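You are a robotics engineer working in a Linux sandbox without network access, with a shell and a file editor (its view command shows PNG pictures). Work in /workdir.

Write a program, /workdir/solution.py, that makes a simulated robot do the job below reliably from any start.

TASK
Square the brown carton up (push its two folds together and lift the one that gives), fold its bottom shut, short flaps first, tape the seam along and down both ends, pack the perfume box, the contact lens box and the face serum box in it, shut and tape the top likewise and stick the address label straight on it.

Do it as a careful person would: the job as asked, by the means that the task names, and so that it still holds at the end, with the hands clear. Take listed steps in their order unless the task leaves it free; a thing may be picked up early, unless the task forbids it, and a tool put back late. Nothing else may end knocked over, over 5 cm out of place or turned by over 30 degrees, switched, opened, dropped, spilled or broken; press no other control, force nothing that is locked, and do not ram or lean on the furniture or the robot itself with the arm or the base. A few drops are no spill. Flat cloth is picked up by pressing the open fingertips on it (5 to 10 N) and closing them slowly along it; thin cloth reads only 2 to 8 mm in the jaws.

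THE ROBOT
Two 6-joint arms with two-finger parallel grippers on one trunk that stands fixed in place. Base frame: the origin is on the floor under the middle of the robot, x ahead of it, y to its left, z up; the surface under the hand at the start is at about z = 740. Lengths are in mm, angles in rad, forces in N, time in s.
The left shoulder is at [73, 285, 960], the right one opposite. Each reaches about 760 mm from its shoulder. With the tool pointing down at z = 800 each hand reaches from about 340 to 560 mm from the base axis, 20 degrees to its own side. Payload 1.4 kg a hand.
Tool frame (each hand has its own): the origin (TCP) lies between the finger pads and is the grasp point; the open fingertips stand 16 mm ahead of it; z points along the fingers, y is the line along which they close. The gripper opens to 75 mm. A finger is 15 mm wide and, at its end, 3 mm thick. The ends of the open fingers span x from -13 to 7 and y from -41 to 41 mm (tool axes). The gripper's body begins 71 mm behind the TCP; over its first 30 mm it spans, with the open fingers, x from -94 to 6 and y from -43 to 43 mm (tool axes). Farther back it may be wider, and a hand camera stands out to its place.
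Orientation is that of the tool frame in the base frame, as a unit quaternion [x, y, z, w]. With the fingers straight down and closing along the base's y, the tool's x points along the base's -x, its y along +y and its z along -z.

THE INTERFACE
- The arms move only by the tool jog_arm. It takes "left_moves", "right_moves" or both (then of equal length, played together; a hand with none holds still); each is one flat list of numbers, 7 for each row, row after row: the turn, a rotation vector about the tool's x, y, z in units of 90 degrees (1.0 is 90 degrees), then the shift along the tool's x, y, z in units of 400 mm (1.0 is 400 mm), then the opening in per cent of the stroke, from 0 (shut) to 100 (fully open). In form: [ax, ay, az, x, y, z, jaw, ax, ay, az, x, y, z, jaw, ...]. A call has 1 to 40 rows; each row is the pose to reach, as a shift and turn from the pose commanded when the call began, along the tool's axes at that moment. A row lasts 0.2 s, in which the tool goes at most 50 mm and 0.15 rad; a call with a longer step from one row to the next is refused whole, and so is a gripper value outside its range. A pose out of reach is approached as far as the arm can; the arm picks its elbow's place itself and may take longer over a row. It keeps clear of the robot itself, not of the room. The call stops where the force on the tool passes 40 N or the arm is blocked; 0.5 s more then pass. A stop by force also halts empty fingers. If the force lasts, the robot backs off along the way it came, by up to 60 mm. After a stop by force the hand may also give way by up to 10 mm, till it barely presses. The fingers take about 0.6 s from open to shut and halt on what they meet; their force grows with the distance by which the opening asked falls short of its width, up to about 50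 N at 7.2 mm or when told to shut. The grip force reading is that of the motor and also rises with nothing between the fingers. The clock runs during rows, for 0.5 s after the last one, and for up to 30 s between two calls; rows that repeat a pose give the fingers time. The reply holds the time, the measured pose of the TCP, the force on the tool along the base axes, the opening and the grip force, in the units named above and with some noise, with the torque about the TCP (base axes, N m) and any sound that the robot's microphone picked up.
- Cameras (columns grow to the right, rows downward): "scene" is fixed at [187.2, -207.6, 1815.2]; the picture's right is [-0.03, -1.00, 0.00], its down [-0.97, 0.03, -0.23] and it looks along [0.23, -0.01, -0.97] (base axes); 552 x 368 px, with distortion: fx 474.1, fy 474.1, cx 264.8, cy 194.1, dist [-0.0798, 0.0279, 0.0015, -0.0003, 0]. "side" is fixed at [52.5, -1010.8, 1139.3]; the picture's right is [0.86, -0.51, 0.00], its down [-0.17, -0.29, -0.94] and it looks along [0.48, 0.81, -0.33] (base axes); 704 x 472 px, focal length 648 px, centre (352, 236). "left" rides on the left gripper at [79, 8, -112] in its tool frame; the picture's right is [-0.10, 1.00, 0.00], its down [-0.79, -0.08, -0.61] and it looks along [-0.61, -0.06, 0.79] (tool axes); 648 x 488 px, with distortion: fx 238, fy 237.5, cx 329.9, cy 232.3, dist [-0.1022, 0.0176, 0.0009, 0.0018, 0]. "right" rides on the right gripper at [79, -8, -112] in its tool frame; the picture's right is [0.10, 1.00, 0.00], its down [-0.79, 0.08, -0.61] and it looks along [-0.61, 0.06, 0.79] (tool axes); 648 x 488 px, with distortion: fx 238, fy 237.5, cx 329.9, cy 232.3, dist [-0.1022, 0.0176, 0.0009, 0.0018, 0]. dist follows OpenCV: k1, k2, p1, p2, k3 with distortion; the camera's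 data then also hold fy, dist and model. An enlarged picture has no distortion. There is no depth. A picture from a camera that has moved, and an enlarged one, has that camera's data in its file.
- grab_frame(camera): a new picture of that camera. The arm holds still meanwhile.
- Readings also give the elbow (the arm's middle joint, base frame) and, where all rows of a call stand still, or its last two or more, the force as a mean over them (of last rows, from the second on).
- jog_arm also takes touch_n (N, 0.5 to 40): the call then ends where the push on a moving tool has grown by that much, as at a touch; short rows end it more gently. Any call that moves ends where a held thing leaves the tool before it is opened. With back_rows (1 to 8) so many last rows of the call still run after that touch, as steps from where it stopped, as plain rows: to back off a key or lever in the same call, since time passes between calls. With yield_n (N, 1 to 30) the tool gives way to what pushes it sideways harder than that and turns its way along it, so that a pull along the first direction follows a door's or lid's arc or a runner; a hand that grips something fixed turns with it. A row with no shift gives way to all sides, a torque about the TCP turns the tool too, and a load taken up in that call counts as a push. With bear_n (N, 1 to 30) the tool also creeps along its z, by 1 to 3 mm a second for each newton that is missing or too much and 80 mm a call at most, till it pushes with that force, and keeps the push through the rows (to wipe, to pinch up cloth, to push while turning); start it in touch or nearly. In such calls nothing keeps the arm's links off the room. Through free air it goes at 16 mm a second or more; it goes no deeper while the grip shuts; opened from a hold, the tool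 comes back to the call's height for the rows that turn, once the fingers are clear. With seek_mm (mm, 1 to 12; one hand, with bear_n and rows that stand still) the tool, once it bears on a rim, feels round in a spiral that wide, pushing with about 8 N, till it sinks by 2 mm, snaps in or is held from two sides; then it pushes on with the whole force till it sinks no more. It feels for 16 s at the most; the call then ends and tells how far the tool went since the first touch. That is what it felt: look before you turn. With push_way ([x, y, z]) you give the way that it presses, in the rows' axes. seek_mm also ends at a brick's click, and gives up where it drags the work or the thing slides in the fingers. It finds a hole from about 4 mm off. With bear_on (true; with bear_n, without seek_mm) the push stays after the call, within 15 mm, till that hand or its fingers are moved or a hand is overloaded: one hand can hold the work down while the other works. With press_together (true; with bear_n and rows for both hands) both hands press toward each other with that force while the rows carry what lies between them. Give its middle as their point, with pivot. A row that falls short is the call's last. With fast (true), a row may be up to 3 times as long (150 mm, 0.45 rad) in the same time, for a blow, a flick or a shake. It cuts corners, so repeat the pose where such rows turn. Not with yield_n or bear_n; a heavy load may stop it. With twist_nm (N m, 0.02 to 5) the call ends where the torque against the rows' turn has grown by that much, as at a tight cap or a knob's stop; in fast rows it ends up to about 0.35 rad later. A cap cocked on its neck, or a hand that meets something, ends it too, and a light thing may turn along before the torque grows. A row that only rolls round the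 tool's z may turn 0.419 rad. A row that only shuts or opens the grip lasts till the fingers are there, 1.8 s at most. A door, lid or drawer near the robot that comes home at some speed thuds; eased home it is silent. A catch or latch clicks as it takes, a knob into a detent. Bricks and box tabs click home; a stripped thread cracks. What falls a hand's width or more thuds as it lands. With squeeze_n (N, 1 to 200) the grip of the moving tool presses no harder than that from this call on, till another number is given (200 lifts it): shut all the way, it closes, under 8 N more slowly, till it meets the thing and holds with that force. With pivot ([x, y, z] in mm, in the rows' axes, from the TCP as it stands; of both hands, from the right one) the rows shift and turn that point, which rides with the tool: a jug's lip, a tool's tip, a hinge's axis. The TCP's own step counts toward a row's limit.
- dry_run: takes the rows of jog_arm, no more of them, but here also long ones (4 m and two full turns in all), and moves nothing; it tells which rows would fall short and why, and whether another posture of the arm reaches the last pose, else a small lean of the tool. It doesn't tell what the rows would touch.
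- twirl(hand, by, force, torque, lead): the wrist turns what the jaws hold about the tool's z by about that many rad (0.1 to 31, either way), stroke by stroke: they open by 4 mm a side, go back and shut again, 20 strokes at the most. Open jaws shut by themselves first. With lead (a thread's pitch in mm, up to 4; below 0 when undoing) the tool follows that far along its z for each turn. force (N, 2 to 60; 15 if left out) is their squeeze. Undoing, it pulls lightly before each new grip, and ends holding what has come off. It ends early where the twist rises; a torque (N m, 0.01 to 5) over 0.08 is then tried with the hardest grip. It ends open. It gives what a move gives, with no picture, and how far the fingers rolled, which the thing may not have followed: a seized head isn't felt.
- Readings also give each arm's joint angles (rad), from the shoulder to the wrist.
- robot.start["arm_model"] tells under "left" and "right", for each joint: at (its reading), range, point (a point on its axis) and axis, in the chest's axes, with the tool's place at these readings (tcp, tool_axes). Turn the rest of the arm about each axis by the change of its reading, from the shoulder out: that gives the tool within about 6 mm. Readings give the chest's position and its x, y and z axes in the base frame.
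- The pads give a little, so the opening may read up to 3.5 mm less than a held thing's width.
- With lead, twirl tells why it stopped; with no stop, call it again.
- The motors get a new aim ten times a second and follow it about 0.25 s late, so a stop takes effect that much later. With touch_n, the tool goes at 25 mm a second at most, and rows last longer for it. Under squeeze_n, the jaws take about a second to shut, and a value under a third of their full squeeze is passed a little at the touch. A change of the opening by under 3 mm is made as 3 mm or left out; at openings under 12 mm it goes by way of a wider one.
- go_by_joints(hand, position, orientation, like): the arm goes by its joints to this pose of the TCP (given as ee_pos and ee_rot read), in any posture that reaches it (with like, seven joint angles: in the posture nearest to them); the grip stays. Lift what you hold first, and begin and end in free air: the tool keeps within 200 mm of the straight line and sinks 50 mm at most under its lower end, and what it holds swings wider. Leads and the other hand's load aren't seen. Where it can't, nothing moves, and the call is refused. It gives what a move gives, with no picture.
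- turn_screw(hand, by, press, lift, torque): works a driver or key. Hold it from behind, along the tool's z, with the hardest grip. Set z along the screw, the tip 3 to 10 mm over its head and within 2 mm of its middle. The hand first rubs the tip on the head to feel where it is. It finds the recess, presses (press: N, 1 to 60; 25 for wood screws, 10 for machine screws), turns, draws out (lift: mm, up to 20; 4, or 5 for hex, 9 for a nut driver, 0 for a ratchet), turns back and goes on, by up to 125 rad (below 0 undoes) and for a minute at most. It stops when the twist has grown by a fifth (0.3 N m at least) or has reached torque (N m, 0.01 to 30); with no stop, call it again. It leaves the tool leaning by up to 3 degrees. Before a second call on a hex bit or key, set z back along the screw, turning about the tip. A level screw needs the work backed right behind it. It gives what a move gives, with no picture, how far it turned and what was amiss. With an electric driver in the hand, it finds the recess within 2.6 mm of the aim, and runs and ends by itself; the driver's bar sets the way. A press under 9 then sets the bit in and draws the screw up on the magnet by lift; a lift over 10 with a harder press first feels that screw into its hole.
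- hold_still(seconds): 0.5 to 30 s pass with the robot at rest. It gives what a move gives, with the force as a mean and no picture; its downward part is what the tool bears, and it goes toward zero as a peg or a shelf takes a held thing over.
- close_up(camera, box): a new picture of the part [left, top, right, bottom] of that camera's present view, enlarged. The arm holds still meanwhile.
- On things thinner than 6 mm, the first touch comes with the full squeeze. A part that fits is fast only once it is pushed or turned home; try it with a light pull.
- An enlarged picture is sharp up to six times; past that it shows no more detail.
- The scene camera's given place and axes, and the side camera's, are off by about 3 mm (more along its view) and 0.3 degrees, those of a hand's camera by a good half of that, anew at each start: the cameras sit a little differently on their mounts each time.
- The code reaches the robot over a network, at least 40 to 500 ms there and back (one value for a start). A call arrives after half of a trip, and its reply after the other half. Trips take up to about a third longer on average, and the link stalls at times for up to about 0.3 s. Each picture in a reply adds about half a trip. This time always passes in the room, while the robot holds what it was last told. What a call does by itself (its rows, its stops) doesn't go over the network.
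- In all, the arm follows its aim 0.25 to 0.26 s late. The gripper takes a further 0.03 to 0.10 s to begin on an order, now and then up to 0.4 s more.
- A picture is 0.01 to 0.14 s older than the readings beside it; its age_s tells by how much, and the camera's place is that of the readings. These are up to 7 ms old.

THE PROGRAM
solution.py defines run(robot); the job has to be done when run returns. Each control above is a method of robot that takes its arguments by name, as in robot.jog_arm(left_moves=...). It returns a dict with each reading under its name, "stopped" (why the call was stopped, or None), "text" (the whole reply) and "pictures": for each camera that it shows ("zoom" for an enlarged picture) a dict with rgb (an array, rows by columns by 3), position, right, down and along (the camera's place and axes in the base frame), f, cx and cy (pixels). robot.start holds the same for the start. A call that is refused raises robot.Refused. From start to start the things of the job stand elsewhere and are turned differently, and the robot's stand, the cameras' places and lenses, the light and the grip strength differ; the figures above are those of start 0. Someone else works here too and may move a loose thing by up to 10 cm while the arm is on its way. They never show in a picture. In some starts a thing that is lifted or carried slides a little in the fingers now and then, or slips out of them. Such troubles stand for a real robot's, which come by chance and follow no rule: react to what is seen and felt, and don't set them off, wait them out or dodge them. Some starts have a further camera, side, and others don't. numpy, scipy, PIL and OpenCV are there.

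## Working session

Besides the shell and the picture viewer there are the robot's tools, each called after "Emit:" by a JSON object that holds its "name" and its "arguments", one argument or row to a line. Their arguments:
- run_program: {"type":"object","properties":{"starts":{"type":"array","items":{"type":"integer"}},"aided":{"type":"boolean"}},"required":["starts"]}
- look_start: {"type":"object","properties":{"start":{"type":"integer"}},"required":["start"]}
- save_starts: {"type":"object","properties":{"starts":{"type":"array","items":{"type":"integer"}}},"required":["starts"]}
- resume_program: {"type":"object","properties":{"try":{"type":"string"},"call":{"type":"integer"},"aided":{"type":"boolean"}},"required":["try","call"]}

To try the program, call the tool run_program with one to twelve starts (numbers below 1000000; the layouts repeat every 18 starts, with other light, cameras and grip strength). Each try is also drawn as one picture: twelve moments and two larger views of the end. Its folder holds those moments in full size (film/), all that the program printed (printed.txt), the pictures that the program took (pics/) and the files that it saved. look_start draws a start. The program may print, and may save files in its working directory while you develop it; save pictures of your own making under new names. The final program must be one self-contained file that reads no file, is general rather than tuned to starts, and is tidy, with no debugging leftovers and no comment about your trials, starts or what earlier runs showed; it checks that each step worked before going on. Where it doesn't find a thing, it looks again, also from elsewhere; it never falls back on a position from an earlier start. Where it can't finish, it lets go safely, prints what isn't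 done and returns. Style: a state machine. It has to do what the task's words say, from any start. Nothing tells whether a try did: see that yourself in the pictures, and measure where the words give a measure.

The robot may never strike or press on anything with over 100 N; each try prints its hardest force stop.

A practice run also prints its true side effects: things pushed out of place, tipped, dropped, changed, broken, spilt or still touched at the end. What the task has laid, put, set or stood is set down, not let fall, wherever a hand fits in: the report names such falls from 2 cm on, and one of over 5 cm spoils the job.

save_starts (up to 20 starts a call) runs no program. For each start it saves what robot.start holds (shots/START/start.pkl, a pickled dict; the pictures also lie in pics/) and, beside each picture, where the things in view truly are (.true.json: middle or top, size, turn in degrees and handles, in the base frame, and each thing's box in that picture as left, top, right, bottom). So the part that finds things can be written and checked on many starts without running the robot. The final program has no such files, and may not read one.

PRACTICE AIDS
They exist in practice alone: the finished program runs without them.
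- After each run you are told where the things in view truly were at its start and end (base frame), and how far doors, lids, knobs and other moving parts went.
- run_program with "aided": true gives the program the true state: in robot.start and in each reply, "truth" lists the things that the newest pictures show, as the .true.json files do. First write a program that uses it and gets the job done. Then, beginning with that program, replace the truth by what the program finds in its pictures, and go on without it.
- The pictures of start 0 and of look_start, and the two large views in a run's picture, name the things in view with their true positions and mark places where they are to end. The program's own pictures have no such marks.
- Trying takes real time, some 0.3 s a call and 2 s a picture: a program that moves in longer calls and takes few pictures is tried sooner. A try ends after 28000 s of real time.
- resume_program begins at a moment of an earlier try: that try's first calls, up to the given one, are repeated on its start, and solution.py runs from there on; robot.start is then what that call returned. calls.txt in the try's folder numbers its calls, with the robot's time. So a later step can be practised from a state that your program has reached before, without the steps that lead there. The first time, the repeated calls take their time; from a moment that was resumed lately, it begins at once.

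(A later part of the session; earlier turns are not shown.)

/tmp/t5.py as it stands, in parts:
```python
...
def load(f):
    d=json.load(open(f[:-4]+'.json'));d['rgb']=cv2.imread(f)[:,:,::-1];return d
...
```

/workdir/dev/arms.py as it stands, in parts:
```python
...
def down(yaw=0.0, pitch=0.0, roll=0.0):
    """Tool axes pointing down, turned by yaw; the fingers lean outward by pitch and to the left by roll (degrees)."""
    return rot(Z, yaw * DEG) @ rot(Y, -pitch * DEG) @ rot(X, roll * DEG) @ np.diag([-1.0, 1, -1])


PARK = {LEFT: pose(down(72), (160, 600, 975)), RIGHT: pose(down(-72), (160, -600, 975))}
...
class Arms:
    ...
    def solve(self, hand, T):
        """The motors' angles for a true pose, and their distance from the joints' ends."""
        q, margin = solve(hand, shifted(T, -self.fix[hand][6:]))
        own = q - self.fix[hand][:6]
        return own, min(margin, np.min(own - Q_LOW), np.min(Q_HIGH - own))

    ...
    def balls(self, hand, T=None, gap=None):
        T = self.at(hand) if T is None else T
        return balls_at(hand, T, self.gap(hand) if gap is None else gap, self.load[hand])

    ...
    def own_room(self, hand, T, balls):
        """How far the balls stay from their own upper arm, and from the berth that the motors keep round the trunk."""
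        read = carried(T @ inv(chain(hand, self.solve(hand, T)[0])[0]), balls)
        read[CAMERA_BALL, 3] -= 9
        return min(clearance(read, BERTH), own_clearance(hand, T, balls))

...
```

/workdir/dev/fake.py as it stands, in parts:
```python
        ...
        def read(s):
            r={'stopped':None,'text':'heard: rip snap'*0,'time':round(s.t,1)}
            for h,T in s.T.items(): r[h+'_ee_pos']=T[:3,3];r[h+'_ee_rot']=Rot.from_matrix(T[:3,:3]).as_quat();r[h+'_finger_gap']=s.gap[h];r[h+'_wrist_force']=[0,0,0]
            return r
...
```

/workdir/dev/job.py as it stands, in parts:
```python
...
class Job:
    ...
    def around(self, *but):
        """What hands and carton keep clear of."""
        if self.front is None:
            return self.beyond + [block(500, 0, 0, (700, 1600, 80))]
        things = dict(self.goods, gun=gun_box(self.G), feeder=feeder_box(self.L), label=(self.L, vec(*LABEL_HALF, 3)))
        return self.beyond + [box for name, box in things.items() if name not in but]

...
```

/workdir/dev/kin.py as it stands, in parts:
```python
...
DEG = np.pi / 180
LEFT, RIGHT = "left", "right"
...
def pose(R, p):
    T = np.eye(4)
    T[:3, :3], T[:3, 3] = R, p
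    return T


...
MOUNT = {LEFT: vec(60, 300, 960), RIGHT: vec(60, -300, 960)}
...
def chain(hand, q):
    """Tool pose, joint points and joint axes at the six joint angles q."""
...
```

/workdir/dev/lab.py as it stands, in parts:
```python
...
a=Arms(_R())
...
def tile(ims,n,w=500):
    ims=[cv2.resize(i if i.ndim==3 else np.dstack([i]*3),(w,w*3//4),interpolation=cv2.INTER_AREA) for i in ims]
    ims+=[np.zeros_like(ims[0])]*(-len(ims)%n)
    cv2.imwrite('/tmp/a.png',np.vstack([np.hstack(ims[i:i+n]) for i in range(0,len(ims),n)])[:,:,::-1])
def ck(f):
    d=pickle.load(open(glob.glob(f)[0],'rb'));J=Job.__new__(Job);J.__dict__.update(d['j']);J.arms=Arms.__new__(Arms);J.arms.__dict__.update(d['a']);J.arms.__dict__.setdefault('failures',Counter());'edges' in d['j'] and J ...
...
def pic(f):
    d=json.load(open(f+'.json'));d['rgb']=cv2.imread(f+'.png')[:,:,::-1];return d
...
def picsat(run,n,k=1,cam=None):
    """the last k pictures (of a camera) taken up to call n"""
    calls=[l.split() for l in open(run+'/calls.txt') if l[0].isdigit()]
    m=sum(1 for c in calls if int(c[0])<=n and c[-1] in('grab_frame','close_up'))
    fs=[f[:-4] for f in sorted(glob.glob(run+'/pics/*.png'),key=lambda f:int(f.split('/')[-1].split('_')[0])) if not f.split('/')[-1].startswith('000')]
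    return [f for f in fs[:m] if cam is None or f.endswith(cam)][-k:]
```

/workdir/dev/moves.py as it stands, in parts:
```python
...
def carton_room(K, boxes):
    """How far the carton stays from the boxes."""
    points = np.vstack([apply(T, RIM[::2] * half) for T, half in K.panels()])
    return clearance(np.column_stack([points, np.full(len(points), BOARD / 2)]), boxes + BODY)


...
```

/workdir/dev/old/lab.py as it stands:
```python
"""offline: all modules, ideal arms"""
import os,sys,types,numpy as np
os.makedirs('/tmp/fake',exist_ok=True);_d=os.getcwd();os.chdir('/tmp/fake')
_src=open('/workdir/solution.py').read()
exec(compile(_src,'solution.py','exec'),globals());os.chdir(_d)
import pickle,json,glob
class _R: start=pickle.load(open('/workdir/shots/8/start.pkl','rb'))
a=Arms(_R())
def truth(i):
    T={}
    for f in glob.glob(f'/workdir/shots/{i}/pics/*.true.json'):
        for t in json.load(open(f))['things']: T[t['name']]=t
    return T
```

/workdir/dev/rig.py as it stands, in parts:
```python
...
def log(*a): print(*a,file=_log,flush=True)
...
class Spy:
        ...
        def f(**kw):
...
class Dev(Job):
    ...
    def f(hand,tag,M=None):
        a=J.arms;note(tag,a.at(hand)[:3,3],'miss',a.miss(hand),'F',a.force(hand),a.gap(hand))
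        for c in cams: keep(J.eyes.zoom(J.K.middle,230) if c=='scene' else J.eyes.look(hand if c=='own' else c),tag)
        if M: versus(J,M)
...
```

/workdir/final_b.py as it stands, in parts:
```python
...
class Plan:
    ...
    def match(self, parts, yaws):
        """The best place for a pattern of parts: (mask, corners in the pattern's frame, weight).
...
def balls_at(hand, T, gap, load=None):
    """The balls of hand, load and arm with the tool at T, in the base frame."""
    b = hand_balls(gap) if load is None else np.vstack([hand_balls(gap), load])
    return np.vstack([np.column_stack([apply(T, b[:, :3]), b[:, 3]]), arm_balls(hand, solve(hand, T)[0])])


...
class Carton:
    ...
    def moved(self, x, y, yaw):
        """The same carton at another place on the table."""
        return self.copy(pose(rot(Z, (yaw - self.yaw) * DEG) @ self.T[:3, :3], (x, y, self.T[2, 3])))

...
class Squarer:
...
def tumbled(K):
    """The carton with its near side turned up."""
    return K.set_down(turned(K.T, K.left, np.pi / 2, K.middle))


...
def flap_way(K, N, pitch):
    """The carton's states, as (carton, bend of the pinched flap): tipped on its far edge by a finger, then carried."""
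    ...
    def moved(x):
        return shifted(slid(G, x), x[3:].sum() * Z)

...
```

View /tmp/a.png

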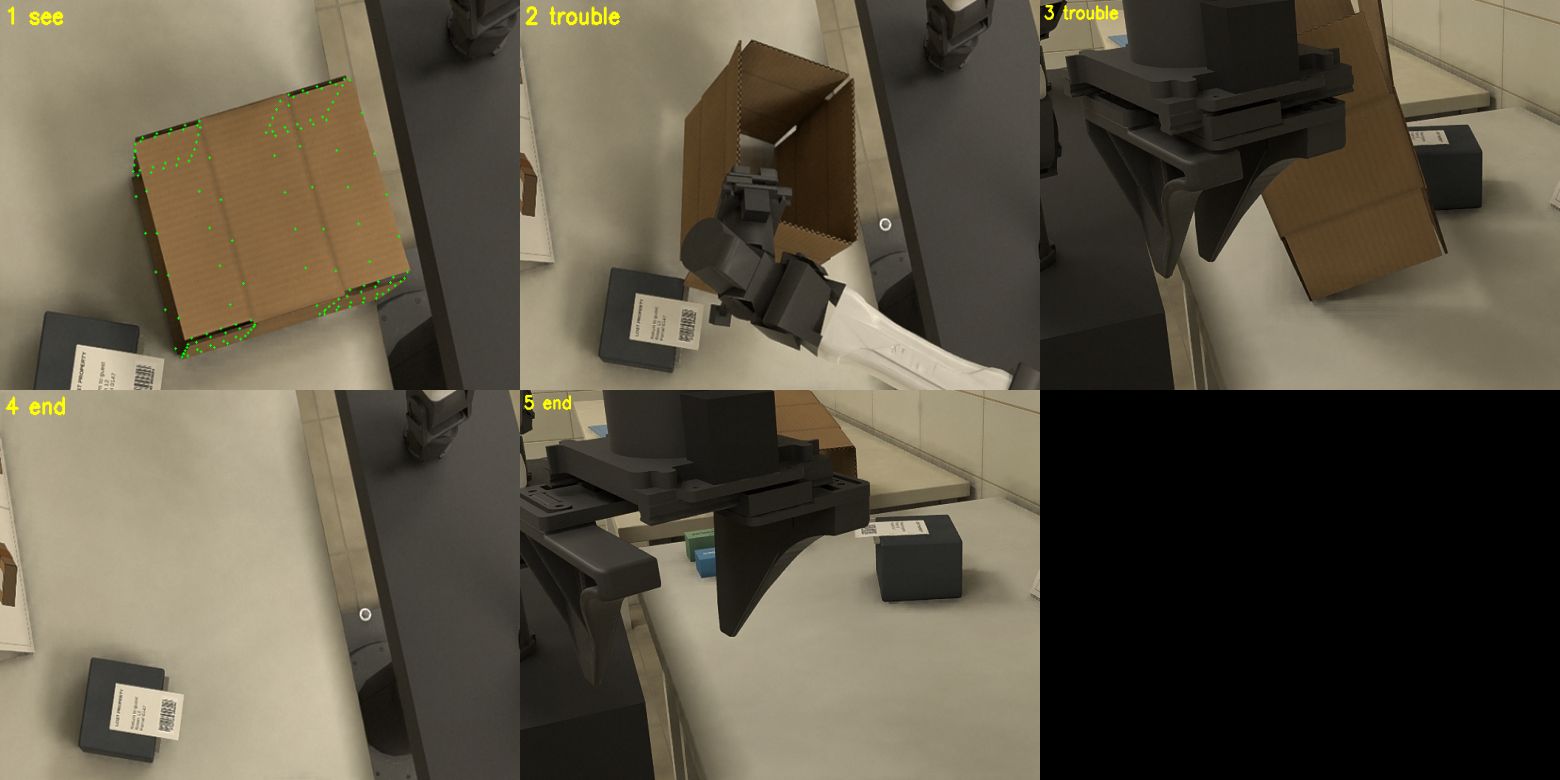

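```bash
cd /workdir; cat > /tmp/v.py <<'E'
exec(open('/workdir/dev/lab.py').read())
import re
for d in sorted(glob.glob('runs/102_*')+glob.glob('runs/097_*')):
    L=open(d+'/log.txt').read().split('\n');out=[]
    for i,l in enumerate(L):
        m=re.match(r'(stand_up|turn_over) n=(\d+)',l)
        if not m: continue
        blk=list(takewhile(lambda x:x.startswith(' '),L[i+1:]))
        pl=[x for x in blk if '. place' in x];bf=[x for x in blk if 'by flap' in x];ca=[x for x in blk if 'carried' in x]
        if not(pl and bf and ca): continue
        J=ck(f'{d}/{m[1]}_{m[2]}.ck');K=J.K
        if not K.lying: continue
        w=pl[-1].split();N=tumbled(K).moved(float(w[2]),float(w[3]),float(w[6]));pitch=int(bf[0].split('[')[1].split()[0])
        way=flap_way(K,N,pitch);late=[M for M,_ in way[4:11]]
        out.append(f"{w[2]},{w[3]} {bf[0][12:]} r={min(carton_room(M,J.around()) for M in late):.0f} {ca[0][12:]}")
    print(d[-4:],' | '.join(out))
E
python3 /tmp/v.py; grep -n "def carton_room" -A8 dev/*.py; grep -n "def need" -A8 dev/*.py;  grep -n "def choose" -A42 dev/moves.py
```

```text
3996 263,-208 left [40 45 20  1] 2.3 r=13 [ 2.1  0.9 -0.2] | 395,-250 right [50 25 20  1] 7.0 r=19 [ 0.7  1.9 -0.1]
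3997 380,-120 right [50 55 20  1] 10 r=54 [0.6 0.4 1.5] | 370,-55 right [50 35 40  1] 10 r=59 [ 0.4 -2.4 -0.4]
3999 380,-140 right [50 45 40  1] 8.7 r=72 [1.5 2.5 1.1] | 350,-110 right [50 25 40  1] 10 r=69 [2.2 1.1 0.4]
4000 380,-140 left [40 55 40  1] 10 r=39 [2.  0.2 0.3] | 370,-55 left [30 45 40  1] 10 r=64 [ 0.7 -0.1  2.4]
4001 360,-185 right [50 25 55 -1] 3.1 r=18 [ 1.2 -0.5 -0.1] | 310,-80 left [30 45 40  1] 2.3 r=16 [ 2.8  1.4 -0.4]
4002 380,-140 right [50 55 20  1] 10 r=22 [1.1 0.4 0.3] | 370,-55 right [50 35 40  1] 5.7 r=18 [ 1.6 -0.6  0.4]
4005 340,-185 left [40 55 55  1] 3.2 r=15 [ 0.5  2.  -0.4] | 310,-110 right [50 35 40  1] 5.3 r=17 [ 1.2 -1.2  1.3]
4008 380,-140 right [50 25 20  1] 6.2 r=32 [2.3 1.6 1.6] | 370,-55 right [50 25 40  1] 10 r=40 [2.4 0.2 0.3]
4009 380,-140 right [50 25 20  1] 7.8 r=52 [1.  0.4 0.9] | 370,-80 right [50 35 40  1] 10 r=47 [ 2.5 -0.4  0.6]
4010 360,-140 left [50 55 40  1] 10 r=49 [ 3.4  1.4 -0.9] | 350,-110 right [50 55 40  1] 10 r=65 [0.5 1.8 0.5]
4012 380,-140 right [50 35 20  1] 8.2 r=23 [1.3 0.4 0.9] | 370,-55 left [30 55 20  1] 10 r=75 [ 2.3 -1.6  0.3]
4013 340,-140 left [30 55 40  1] 8.6 r=21 [ 1.9 -0.5  1.7] | 310,-110 right [50 35 20  1] 8.8 r=21 [ 0.3 -2.3  0.6]
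6020 380,-140 right [50 25 20  1] 6.3 r=29 [1.7 1.  0.7] | 370,-80 right [50 35 20  1] 10 r=51 [ 0.9 -0.9  0. ]
7003 380,-140 right [50 55 20  1] 6.1 r=66 [0.5 1.4 2.2] | 350,-110 right [50 35 40  1] 10 r=69 [ 0.4 -1.7  0.9]
7004 360,-140 left [30 55 40  1] 10 r=20 [ 0.3  0.1 -0.3] | 350,-110 right [50 35 40  1] 10 r=47 [2.  0.1 0.6]
7005 380,-140 right [50 45 55  1] 10 r=59 [2.  1.7 0.7] | 370,-55 left [30 55 20  1] 10 r=75 [ 2.1 -0.4 -1.1]
7007 360,-160 left [30 55 40  1] 3.7 r=16 [0.4 0.4 1.2] | 310,-80 left [30 45 40  1] 0.55 r=14 [ 1.9  1.1 -0.1]
7008 
7009 380,-140 left [30 55 40  1] 10 r=30 [ 2.8  0.7 -0.6] | 350,-110 right [50 25 40  1] 10 r=49 [2.1 0.7 1. ]
7011 340,-185 left [30 55 40  1] 7.0 r=16 [ 0.8  1.8 -0.9] | 400,-206 right [50 35 40  1] 5.6 r=17 [ 2.2 -1.1 -0.1]
7013 380,-140 right [50 25 20  1] 4.0 r=32 [3.3 2.  1.3] | 350,-110 right [50 25 20  1] 10 r=57 [ 1.7 -0.6  0.9]
7015 380,-140 right [50 25 20  1] 5.4 r=49 [1.1 1.2 0.9] | 370,-55 left [30 55 20  1] 10 r=64 [1.1 1.  0.8]
7017 380,-140 left [30 55 55  1] 4.8 r=29 [0.8 2.9 0.5] | 370,-80 right [50 35 40  1] 10 r=30 [ 1.  -1.7  0.5]
7019 340,-160 left [30 55 55  1] 2.3 r=18 [  1.3 -31.4  47.5]
dev/moves.py:70:def carton_room(K, boxes):
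dev/moves.py-71-    """How far the carton stays from the boxes."""
dev/moves.py-72-    points = np.vstack([apply(T, RIM[::2] * half) for T, half in K.panels()])
dev/moves.py-73-    return clearance(np.column_stack([points, np.full(len(points), BOARD / 2)]), boxes + BODY)
dev/moves.py-74-
dev/moves.py-75-
dev/moves.py-76-def bearing(arms, hand, T, force):
dev/moves.py-77-    """The aim for T, taken to the height that the fingertips have now, at which they exert that force."""
dev/moves.py-78-    return arms.exerting(hand, shifted(T, arms.miss(hand, T)[2] * Z), (TIP, force))
dev/fake.py:98:    def need_(p,what,least=TIGHT):
dev/fake.py-99-        if p.spare<0: log('!! need',what,round(p.spare))
dev/fake.py-100-        return nd(p,what,least)
dev/fake.py-101-    G['need']=need_
dev/fake.py-102-    F=Fake();J=F.job=Off(F);F.T={h:J.arms.sent[h].copy() for h in HANDS};F.gap={h:75 for h in HANDS};F.t=0
dev/fake.py-103-    try: J.run()
dev/fake.py-104-    except Exception: log('!!',traceback.format_exc()[-600:])
dev/fake.py-105-    L=open('log.txt').read().split('\n')
dev/fake.py-106-    if os.environ.get('V'): return '\n'.join(l for l in L if not l.startswith(('  . fold','  . roller','  . swing','  . long','  . short')))
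--
dev/moves.py:58:def need(posture, what, least=TIGHT):
dev/moves.py-59-    """A posture's poses, if it has room."""
dev/moves.py-60-    if posture.spare < least:
dev/moves.py-61-        raise Trouble(f"no room to {what}")
dev/moves.py-62-    return posture.at
dev/moves.py-63-
dev/moves.py-64-
dev/moves.py-65-def leaning(away, lean, x):
dev/moves.py-66-    """Tool axes pointing down, the hand leaning by so many degrees toward a level direction."""
32:def choose(arms, hand, at, options, steps, gap, enough, others=None):
33-    """Of the postures at(option, ...), the first whose steps have enough room, else the one with most.
34-
35-    One that has just failed twice is taken only where no other will do.
36-    """
37-    top = Posture(-np.inf, None)
38-    for option in sorted(options, key=lambda option: arms.failures[hand, option] // 2):
39-        if arms.failures[hand, option] >= 2 and top.spare >= 3:
40-            break
41-        posture = partial(at, option)
42-        spare = score(arms, hand, steps(posture), gap, others, enough, top.spare)
43-        if spare > top.spare:
44-            top = Posture(spare, posture)
45-        if spare >= enough:
46-            break
47-    return top
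48-
49-
50-@contextmanager
51-def trying(arms, hand, at):
52-    """Counts the failures of a posture, till a step succeeds."""
53-    arms.failures[hand, at.args[0]] += 1
54-    yield
55-    arms.failures.clear()
56-
57-
58-def need(posture, what, least=TIGHT):
59-    """A posture's poses, if it has room."""
60-    if posture.spare < least:
61-        raise Trouble(f"no room to {what}")
62-    return posture.at
63-
64-
65-def leaning(away, lean, x):
66-    """Tool axes pointing down, the hand leaning by so many degrees toward a level direction."""
67-    return frame(-Z * np.cos(lean * DEG) - away * np.sin(lean * DEG), x)
68-
69-
70-def carton_room(K, boxes):
71-    """How far the carton stays from the boxes."""
72-    points = np.vstack([apply(T, RIM[::2] * half) for T, half in K.panels()])
73-    return clearance(np.column_stack([points, np.full(len(points), BOARD / 2)]), boxes + BODY)
74-
```

```bash
cd /workdir; head -22 runs/102_start7008/log.txt | cut -c1-150; cat dev/flat.py | sed -n 1,75p; cat > /tmp/v.py <<'E'
exec(open('/workdir/dev/lab.py').read())
fs=[f for f in picsat('runs/102_start7008',60,60) if f.endswith(('scene','zoom'))][:6];print(fs)
tile([pic(f)['rgb'] for f in fs],3,520)
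E
python3 /tmp/v.py
```

```text
find_flat n=0 t=0 cpu=1
  . flat [ 344.1 -183.1] -5.1 0.48
calibrate n=8 t=26 cpu=2
  . flat [ 312.4 -174.1] 0.23 0.44
  . calibrated left 1 [2.2] 33.0
calibrate n=33 t=86 cpu=6
  . flat [ 312.7 -173.8] 0.28 0.44
  . calibrated left 5 [2.4 1.5 1.5 1.6 1.8] 0.4
calibrate n=54 t=140 cpu=9
  . flat [ 315.  -181.5] -0.23 0.49
  . calibrated right 7 [1.4 1.4 0.9 1.  0.4 1.3 1.2] 8.0
calibrate n=79 t=200 cpu=12
  . flat [ 319.5 -189.6] -0.73 0.49
  . calibrated right 7 [1.2 0.6 0.7 1.7 1.2 1.4 8.4] 9.2
calibrate n=104 t=261 cpu=16
  . flat [ 322.4 -194.3] -1.1 0.5
  . calibrated right 7 [1.9 1.5 1.3 0.6 0.8 0.9 1.4] 5.5
calibrate n=129 t=317 cpu=19
  . flat [ 324.9 -195.7] -1.2 0.55
  . calibrated right 7 [1.6 1.8 1.3 1.7 1.2 1.1 1.6] 2.8
calibrate n=154 t=378 cpu=23
clear_table n=201 t=532 cpu=31

# ---------------------------------------------------------------- the flat carton

# The carton's frame: origin on the table under the middle of the wall that lies undermost, x along
# that wall to the right, y toward the top flaps, z up.
FLAT_OUTLINE = [
    [(-102, -52), (-102, -123.5), (42, -123.5)], [(48, -127.3), (253.5, -127.3), (253.5, -53)],
    [(256.5, -50), (256.5, 50)], [(253.5, 53), (253.5, 127.3), (48, 127.3)],
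    [(42, 123.5), (-102, 123.5), (-102, 52)], [(-106, 45), (-106, -45)]]


def flat_edges():
    lines = [[(u, v, min(12.5, 10.8 + 0.035 * u) if u < 45 else 12.5) for u, v in line] for line in FLAT_OUTLINE]
    points, along = (np.vstack(a) for a in zip(*map(edge_points, lines)))
    return points, along, np.cross(along, Z)


def guess_flat(view):
    brown = view.mask(BROWN)
    parts = [(brown, oblong(-106, 256, -126, 126), 2.0), (brown, oblong(-126, 276, -146, 146), -1.29)]
    C, value = Plan(view, TABLE + 10, 4.0).match(parts, np.arange(-180, 0, 3) * DEG)
    return C if value > 0.75 else None


def fit_flat(view, C):
    """The flat carton's pose from a picture whose camera is known."""
    x, share, _ = fit_edges(view, flat_edges(), view.tint(BROWN), lambda x: inv(slid(C, x)) @ view.T,
                            (1, 1, 0.005), (14, 7, 4))
    return slid(C, x), share


def fit_camera(view, C, reaches=(32, 20, 10, 5, 3)):
    """A camera's pose from its picture of the flat carton."""
    start = inv(C) @ view.T
    x, share, normal = fit_edges(view, flat_edges(), view.tint(BROWN), lambda x: nudged(start, x),
                                 (0.005,) * 3 + (1,) * 3, reaches)
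    return nudged(view.T, x), share, normal
['runs/102_start7008/pics/004_scene', 'runs/102_start7008/pics/011_scene', 'runs/102_start7008/pics/032_scene', 'runs/102_start7008/pics/044_scene', 'runs/102_start7008/pics/060_scene', 'runs/102_start7008/pics/072_scene']
```

View /tmp/a.png

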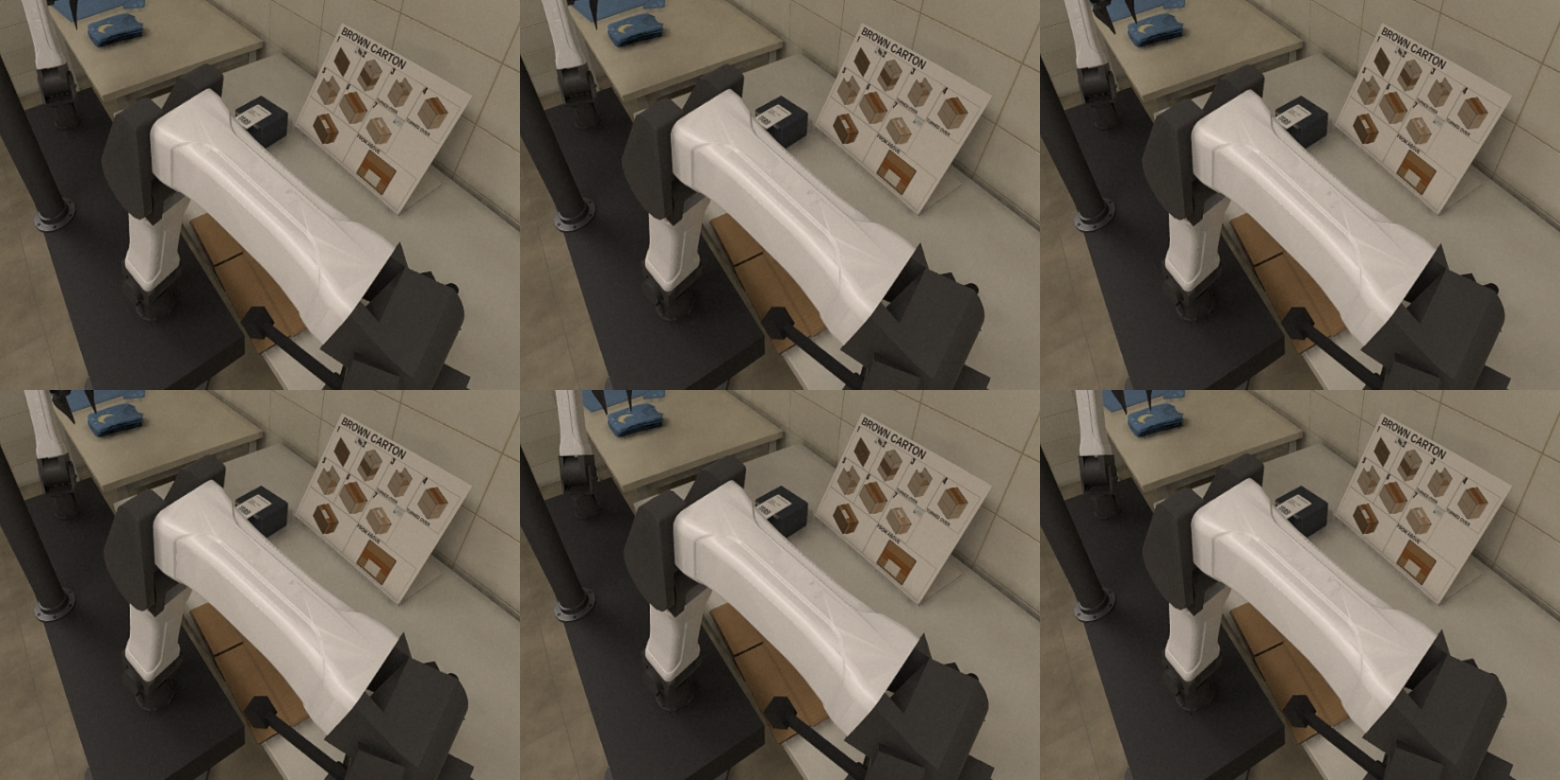

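```bash
cd /workdir; grep -n "PARK" dev/*.py | cut -c1-170; python3 - <<'E'
import glob,json
P={}
for f in glob.glob('runs/*/pics/000_scene.json')+glob.glob('shots/*/pics/*scene.json'):
    d=json.load(open(f));k=f.split('/')[1].split('start')[-1]
    P[int(k)]=[round(v) for v in d['position']]
print(len(P),' '.join(f"{k}:{v[0]},{v[1]},{v[2]}" for k,v in sorted(P.items(),key=lambda kv:kv[1][2])))
E
grep -n "def covered" -A14 dev/sight.py;  grep -n "def arm_balls\|def hand_balls\|def body" -A16 dev/body.py | head -50; sed -n 91,94p dev/arms.py
```

```text
dev/arms.py:33:PARK = {LEFT: pose(down(72), (160, 600, 975)), RIGHT: pose(down(-72), (160, -600, 975))}
dev/arms.py:187:        if apart(T, PARK[hand])[0] > 60:
dev/job.py:93:        arms, away = self.arms, [h for h in HANDS if apart(self.arms.aim(h), PARK[h])[0] > 30]
dev/job.py:94:        away.sort(key=lambda h: apart(arms.aim(h), PARK[h])[0])
dev/job.py:97:                arms.travel(hand, PARK[hand], self.everything(), guarded=False)
dev/job.py:100:            arms.travel(hand, PARK[hand], self.everything(), guarded=False)
dev/label.py:112:    arms.travel(hand, PARK[hand], around, guarded=False)
dev/square.py:185:        arms.travel(LEFT, PARK[LEFT], self.boxes + opened(self.C, 98).panels(), guarded=False)
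dev/tape.py:190:            arms.travel(LEFT, PARK[LEFT], self.boxes + self.K.panels(), guarded=False)
88 7008:6,-689,1444 14:172,95,1696 1:349,-364,1722 5015:713,96,1735 2:665,-108,1736 5005:302,106,1739 3997:310,34,1754 6:62,25,1760 5009:748,74,1764 5004:61,-48,1765 4009:23,136,1766 6015:715,-237,1766 7003:334,-80,1767 3012:614,-166,1771 3010:726,196,1772 2005:679,54,1775 1011:731,182,1776 6026:228,259,1776 7004:184,222,1782 6018:235,151,1782 13:40,42,1782 6016:686,212,1784 4001:509,155,1786 4005:224,91,1786 6014:251,-258,1790 6020:234,-404,1793 5:706,-9,1793 7005:728,20,1795 4002:229,76,1795 2002:690,127,1795 5012:28,89,1797 15:720,-108,1797 4008:340,-166,1798 11:662,-171,1798 1025:124,96,1802 3019:615,-87,1804 16:660,79,1810 5021:208,162,1812 2006:216,-344,1812 4012:646,72,1815 0:187,-208,1815 4000:625,76,1818 10:54,313,1818 5019:582,-269,1820 3023:166,81,1820 2013:513,-296,1823 3007:301,-192,1824 7009:162,286,1826 6012:554,-191,1827 7013:604,-64,1827 7015:525,53,1828 3996:551,-176,1828 5017:499,-45,1831 4:545,100,1835 8:128,-134,1836 3017:443,162,1837 3009:627,-162,1838 4013:194,-91,1842 6013:658,-100,1848 1008:133,104,1852 7017:435,-191,1852 9:118,216,1857 3018:309,-272,1860 2008:599,-63,1861 7007:831,-97,1869 7011:165,202,1873 5013:116,148,1873 1020:771,91,1882 5014:495,-34,1886 3999:660,87,1886 3:564,76,1900 6028:556,92,1902 7002:524,-56,1902 2003:599,8,1909 3011:460,47,1916 2000:110,234,2024 12:163,276,2054 5011:801,283,2073 4010:70,362,2082 5006:108,-358,2100 3006:-28,-58,2110 3021:779,-369,2115 17:51,241,2122 7:711,30,2132 6022:394,88,2179 7019:547,140,2197 2014:546,-183,2211 3015:604,-205,2249
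8:def covered(view, balls):
9-    """The pixels that balls cover."""
10-    mask = np.zeros(view.size[::-1], np.uint8)
11-    depths = (balls[:, :3] - view.T[:3, 3]) @ view.T[:3, 2]
12-    for px, radius, depth in zip(view.project(balls[:, :3]), balls[:, 3], depths):
13-        cv2.circle(mask, tuple(int(v) for v in px), int((radius + 8) * view.f[0] / max(depth, 50)), 1, -1)
14-    return mask > 0
15-
16-
17-def brownness(view):
18-    """From -1 to 1: how like the board each pixel is."""
19-    off = np.linalg.norm(view.chroma - np.float32(BROWN_BOARD), axis=2) / np.linalg.norm(BROWN_BOARD)
20-    return np.where(view.grey < 0.1, 0, np.clip((0.62 - off) * 6, -1, 1))
21-
22-
23:def hand_balls(gap):
24-    one = FINGER + vec(0, gap / 2, 0, 0)
25-    return np.vstack([one, one * vec(1, -1, 1, 1), PALM])
26-
27-
28:def arm_balls(hand, q):
29-    _, p, axes = chain(hand, q)
30-    away = SIDE[hand] * axes[4]
31-    balls = [np.r_[p[4] + 38 * away, 32], np.r_[p[4] + 66 * away, 37], np.r_[(p[3] + p[4]) / 2 + 30 * away, 32], np.r_[p[3], 42]]
32-    forearm = [np.r_[p[2] + s * (p[3] - p[2]), 36] for s in (0.2, 0.4, 0.6, 0.8)]
33-    return np.array(balls + forearm + [np.r_[p[2] + side * axes[2], 42] for side in (-20, 20)])
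34-
35-
36-def balls_at(hand, T, gap, load=None):
37-    """The balls of hand, load and arm with the tool at T, in the base frame."""
38-    b = hand_balls(gap) if load is None else np.vstack([hand_balls(gap), load])
39-    return np.vstack([np.column_stack([apply(T, b[:, :3]), b[:, 3]]), arm_balls(hand, solve(hand, T)[0])])
40-
41-
42-def box_distance(T, half, balls):
43-    d = np.abs((balls[:, :3] - T[:3, 3]) @ T[:3, :3]) - half
44-    return np.linalg.norm(np.maximum(d, 0), axis=1) + np.minimum(d.max(1), 0) - balls[:, 3]
    def balls(self, hand, T=None, gap=None):
        T = self.at(hand) if T is None else T
        return balls_at(hand, T, self.gap(hand) if gap is None else gap, self.load[hand])
```

```bash
cd /workdir; grep -n "Q_LOW\b.*=\|Q_HIGH.*=\|^MOUNT" dev/kin.py; cat > /tmp/v.py <<'E'
exec(open('/workdir/dev/lab.py').read())
WORK=np.array(list(product(np.linspace(230,600,7),np.linspace(-650,380,16),(740,900))))
WORK=WORK[(WORK[:,2]<800)|(np.abs(WORK[:,1]+150)<260)]
def hidden(eye,hand,T):
    q,m=solve(hand,T);_,p,_=chain(hand,q)
    b=np.vstack([balls_at(hand,T,75),[np.r_[p[1]+s*(p[2]-p[1]),45] for s in np.linspace(0,1,6)]])
    rays=WORK-eye;rays/=np.linalg.norm(rays,axis=1)[:,None]
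    off=np.linalg.norm(np.cross(rays[:,None],b[None,:,:3]-eye),axis=2)-b[:,3]
    return int((off.min(1)<10).sum()),m
cams={}
for f in glob.glob('runs/*/pics/000_scene.json'): cams[int(f.split('/')[1].split('start')[-1])]=np.array(json.load(open(f))['position'])
print(len(WORK),sorted((hidden(e,RIGHT,PARK[RIGHT])[0],k) for k,e in cams.items())[-12:])
print(sorted((hidden(e,LEFT,PARK[LEFT])[0],k) for k,e in cams.items())[-12:])
for az in (-60,-72,-90,-105,-120,-135):
  for r in (250,330,420,500):
    T=pose(down(az),(MOUNT[RIGHT][0]+r*np.cos(az*DEG),MOUNT[RIGHT][1]+r*np.sin(az*DEG),975))
    print(az,r,T[:2,3].round(),*[f'{h} {m:.2f}' for h,m in [hidden(cams[7008],RIGHT,T)]],round(a.own_room(RIGHT,T,a.balls(RIGHT,T,75))),end=' | ')
  print()
E
python3 /tmp/v.py; sed -n '/def travel/,$p' dev/arms.py; grep -n "def own_room" -A16 dev/arms.py
```

```text
83:MOUNT = {LEFT: vec(60, 300, 960), RIGHT: vec(60, -300, 960)}
85:Q_LOW = vec(-2.583, -1.536, 0.035, -1.536, 0.035, -2.059)
86:Q_HIGH = vec(3.019, 2.059, 2.96, 1.536, 3.107, 2.059)
168 [(0, 7007), (0, 7009), (0, 7011), (0, 7013), (0, 7015), (0, 7017), (0, 7019), (1, 5004), (1, 5006), (1, 6020), (3, 3006), (123, 7008)]
[(0, 7002), (0, 7003), (0, 7004), (0, 7005), (0, 7007), (0, 7008), (0, 7009), (0, 7011), (0, 7013), (0, 7015), (0, 7017), (0, 7019)]
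-60 250 [ 185. -517.] 135 0.24 75 | -60 330 [ 225. -586.] 128 0.16 105 | -60 420 [ 270. -664.] 51 -0.19 134 | -60 500 [ 310. -733.] 37 -0.85 101 | 
-72 250 [ 137. -538.] 117 0.24 75 | -72 330 [ 162. -614.] 116 0.16 105 | -72 420 [ 190. -699.] 40 -0.19 134 | -72 500 [ 215. -776.] 24 -0.85 107 | 
-90 250 [  60. -550.] 40 0.24 75 | -90 330 [  60. -630.] 47 0.16 105 | -90 420 [  60. -720.] 7 -0.19 134 | -90 500 [  60. -800.] 3 -0.85 120 | 
-105 250 [  -5. -541.] 10 0.24 75 | -105 330 [ -25. -619.] 7 0.16 105 | -105 420 [ -49. -706.] 0 -0.19 134 | -105 500 [ -69. -783.] 0 -0.85 110 | 
-120 250 [ -65. -517.] 6 0.24 75 | -120 330 [-105. -586.] 0 0.16 105 | -120 420 [-150. -664.] 0 -0.19 134 | -120 500 [-190. -733.] 0 -0.85 101 | 
-135 250 [-117. -477.] 4 0.23 75 | -135 330 [-173. -533.] 0 0.16 105 | -135 420 [-237. -597.] 0 -0.19 134 | -135 500 [-294. -654.] 0 -0.85 99 | 
    def travel(self, hand, goal, boxes, keep=20.0, guarded=True, low=False):
        """Takes the hand to a pose, and lets the guard see whether the work is still where it was."""
        self.regain(hand)
        way = self.route(hand, goal, boxes, keep)
        self.follow({hand: self.lowered(hand, way, boxes) if low else way}, 220, 0.65)
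        self.regain(hand)
        if guarded and self.guard:
            self.guard()
232:    def own_room(self, hand, T, balls):
233-        """How far the balls stay from their own upper arm, and from the berth that the motors keep round the trunk."""
234-        read = carried(T @ inv(chain(hand, self.solve(hand, T)[0])[0]), balls)
235-        read[CAMERA_BALL, 3] -= 9
236-        return min(clearance(read, BERTH), own_clearance(hand, T, balls))
237-
238-    def room(self, hand, T, boxes, others, gap=None):
239-        """How far hand, load and arm stay from the boxes, the table, the trunk and the other arm's balls."""
240-        balls = self.balls(hand, T, gap)
241-        return min(clearance(balls, boxes + [TOP]), ball_clearance(balls, others) - 10, self.own_room(hand, T, balls))
242-
243-    def route(self, hand, goal, boxes, keep=20.0):
244-        """Poses that lead the hand by its joints to the goal, clear of everything."""
245-        others = self.balls(OTHER[hand])
246-        start = self.aim(hand)
247-        (first, _), (last, margin) = self.solve(hand, start), self.solve(hand, goal)
248-        if margin < 0:
```

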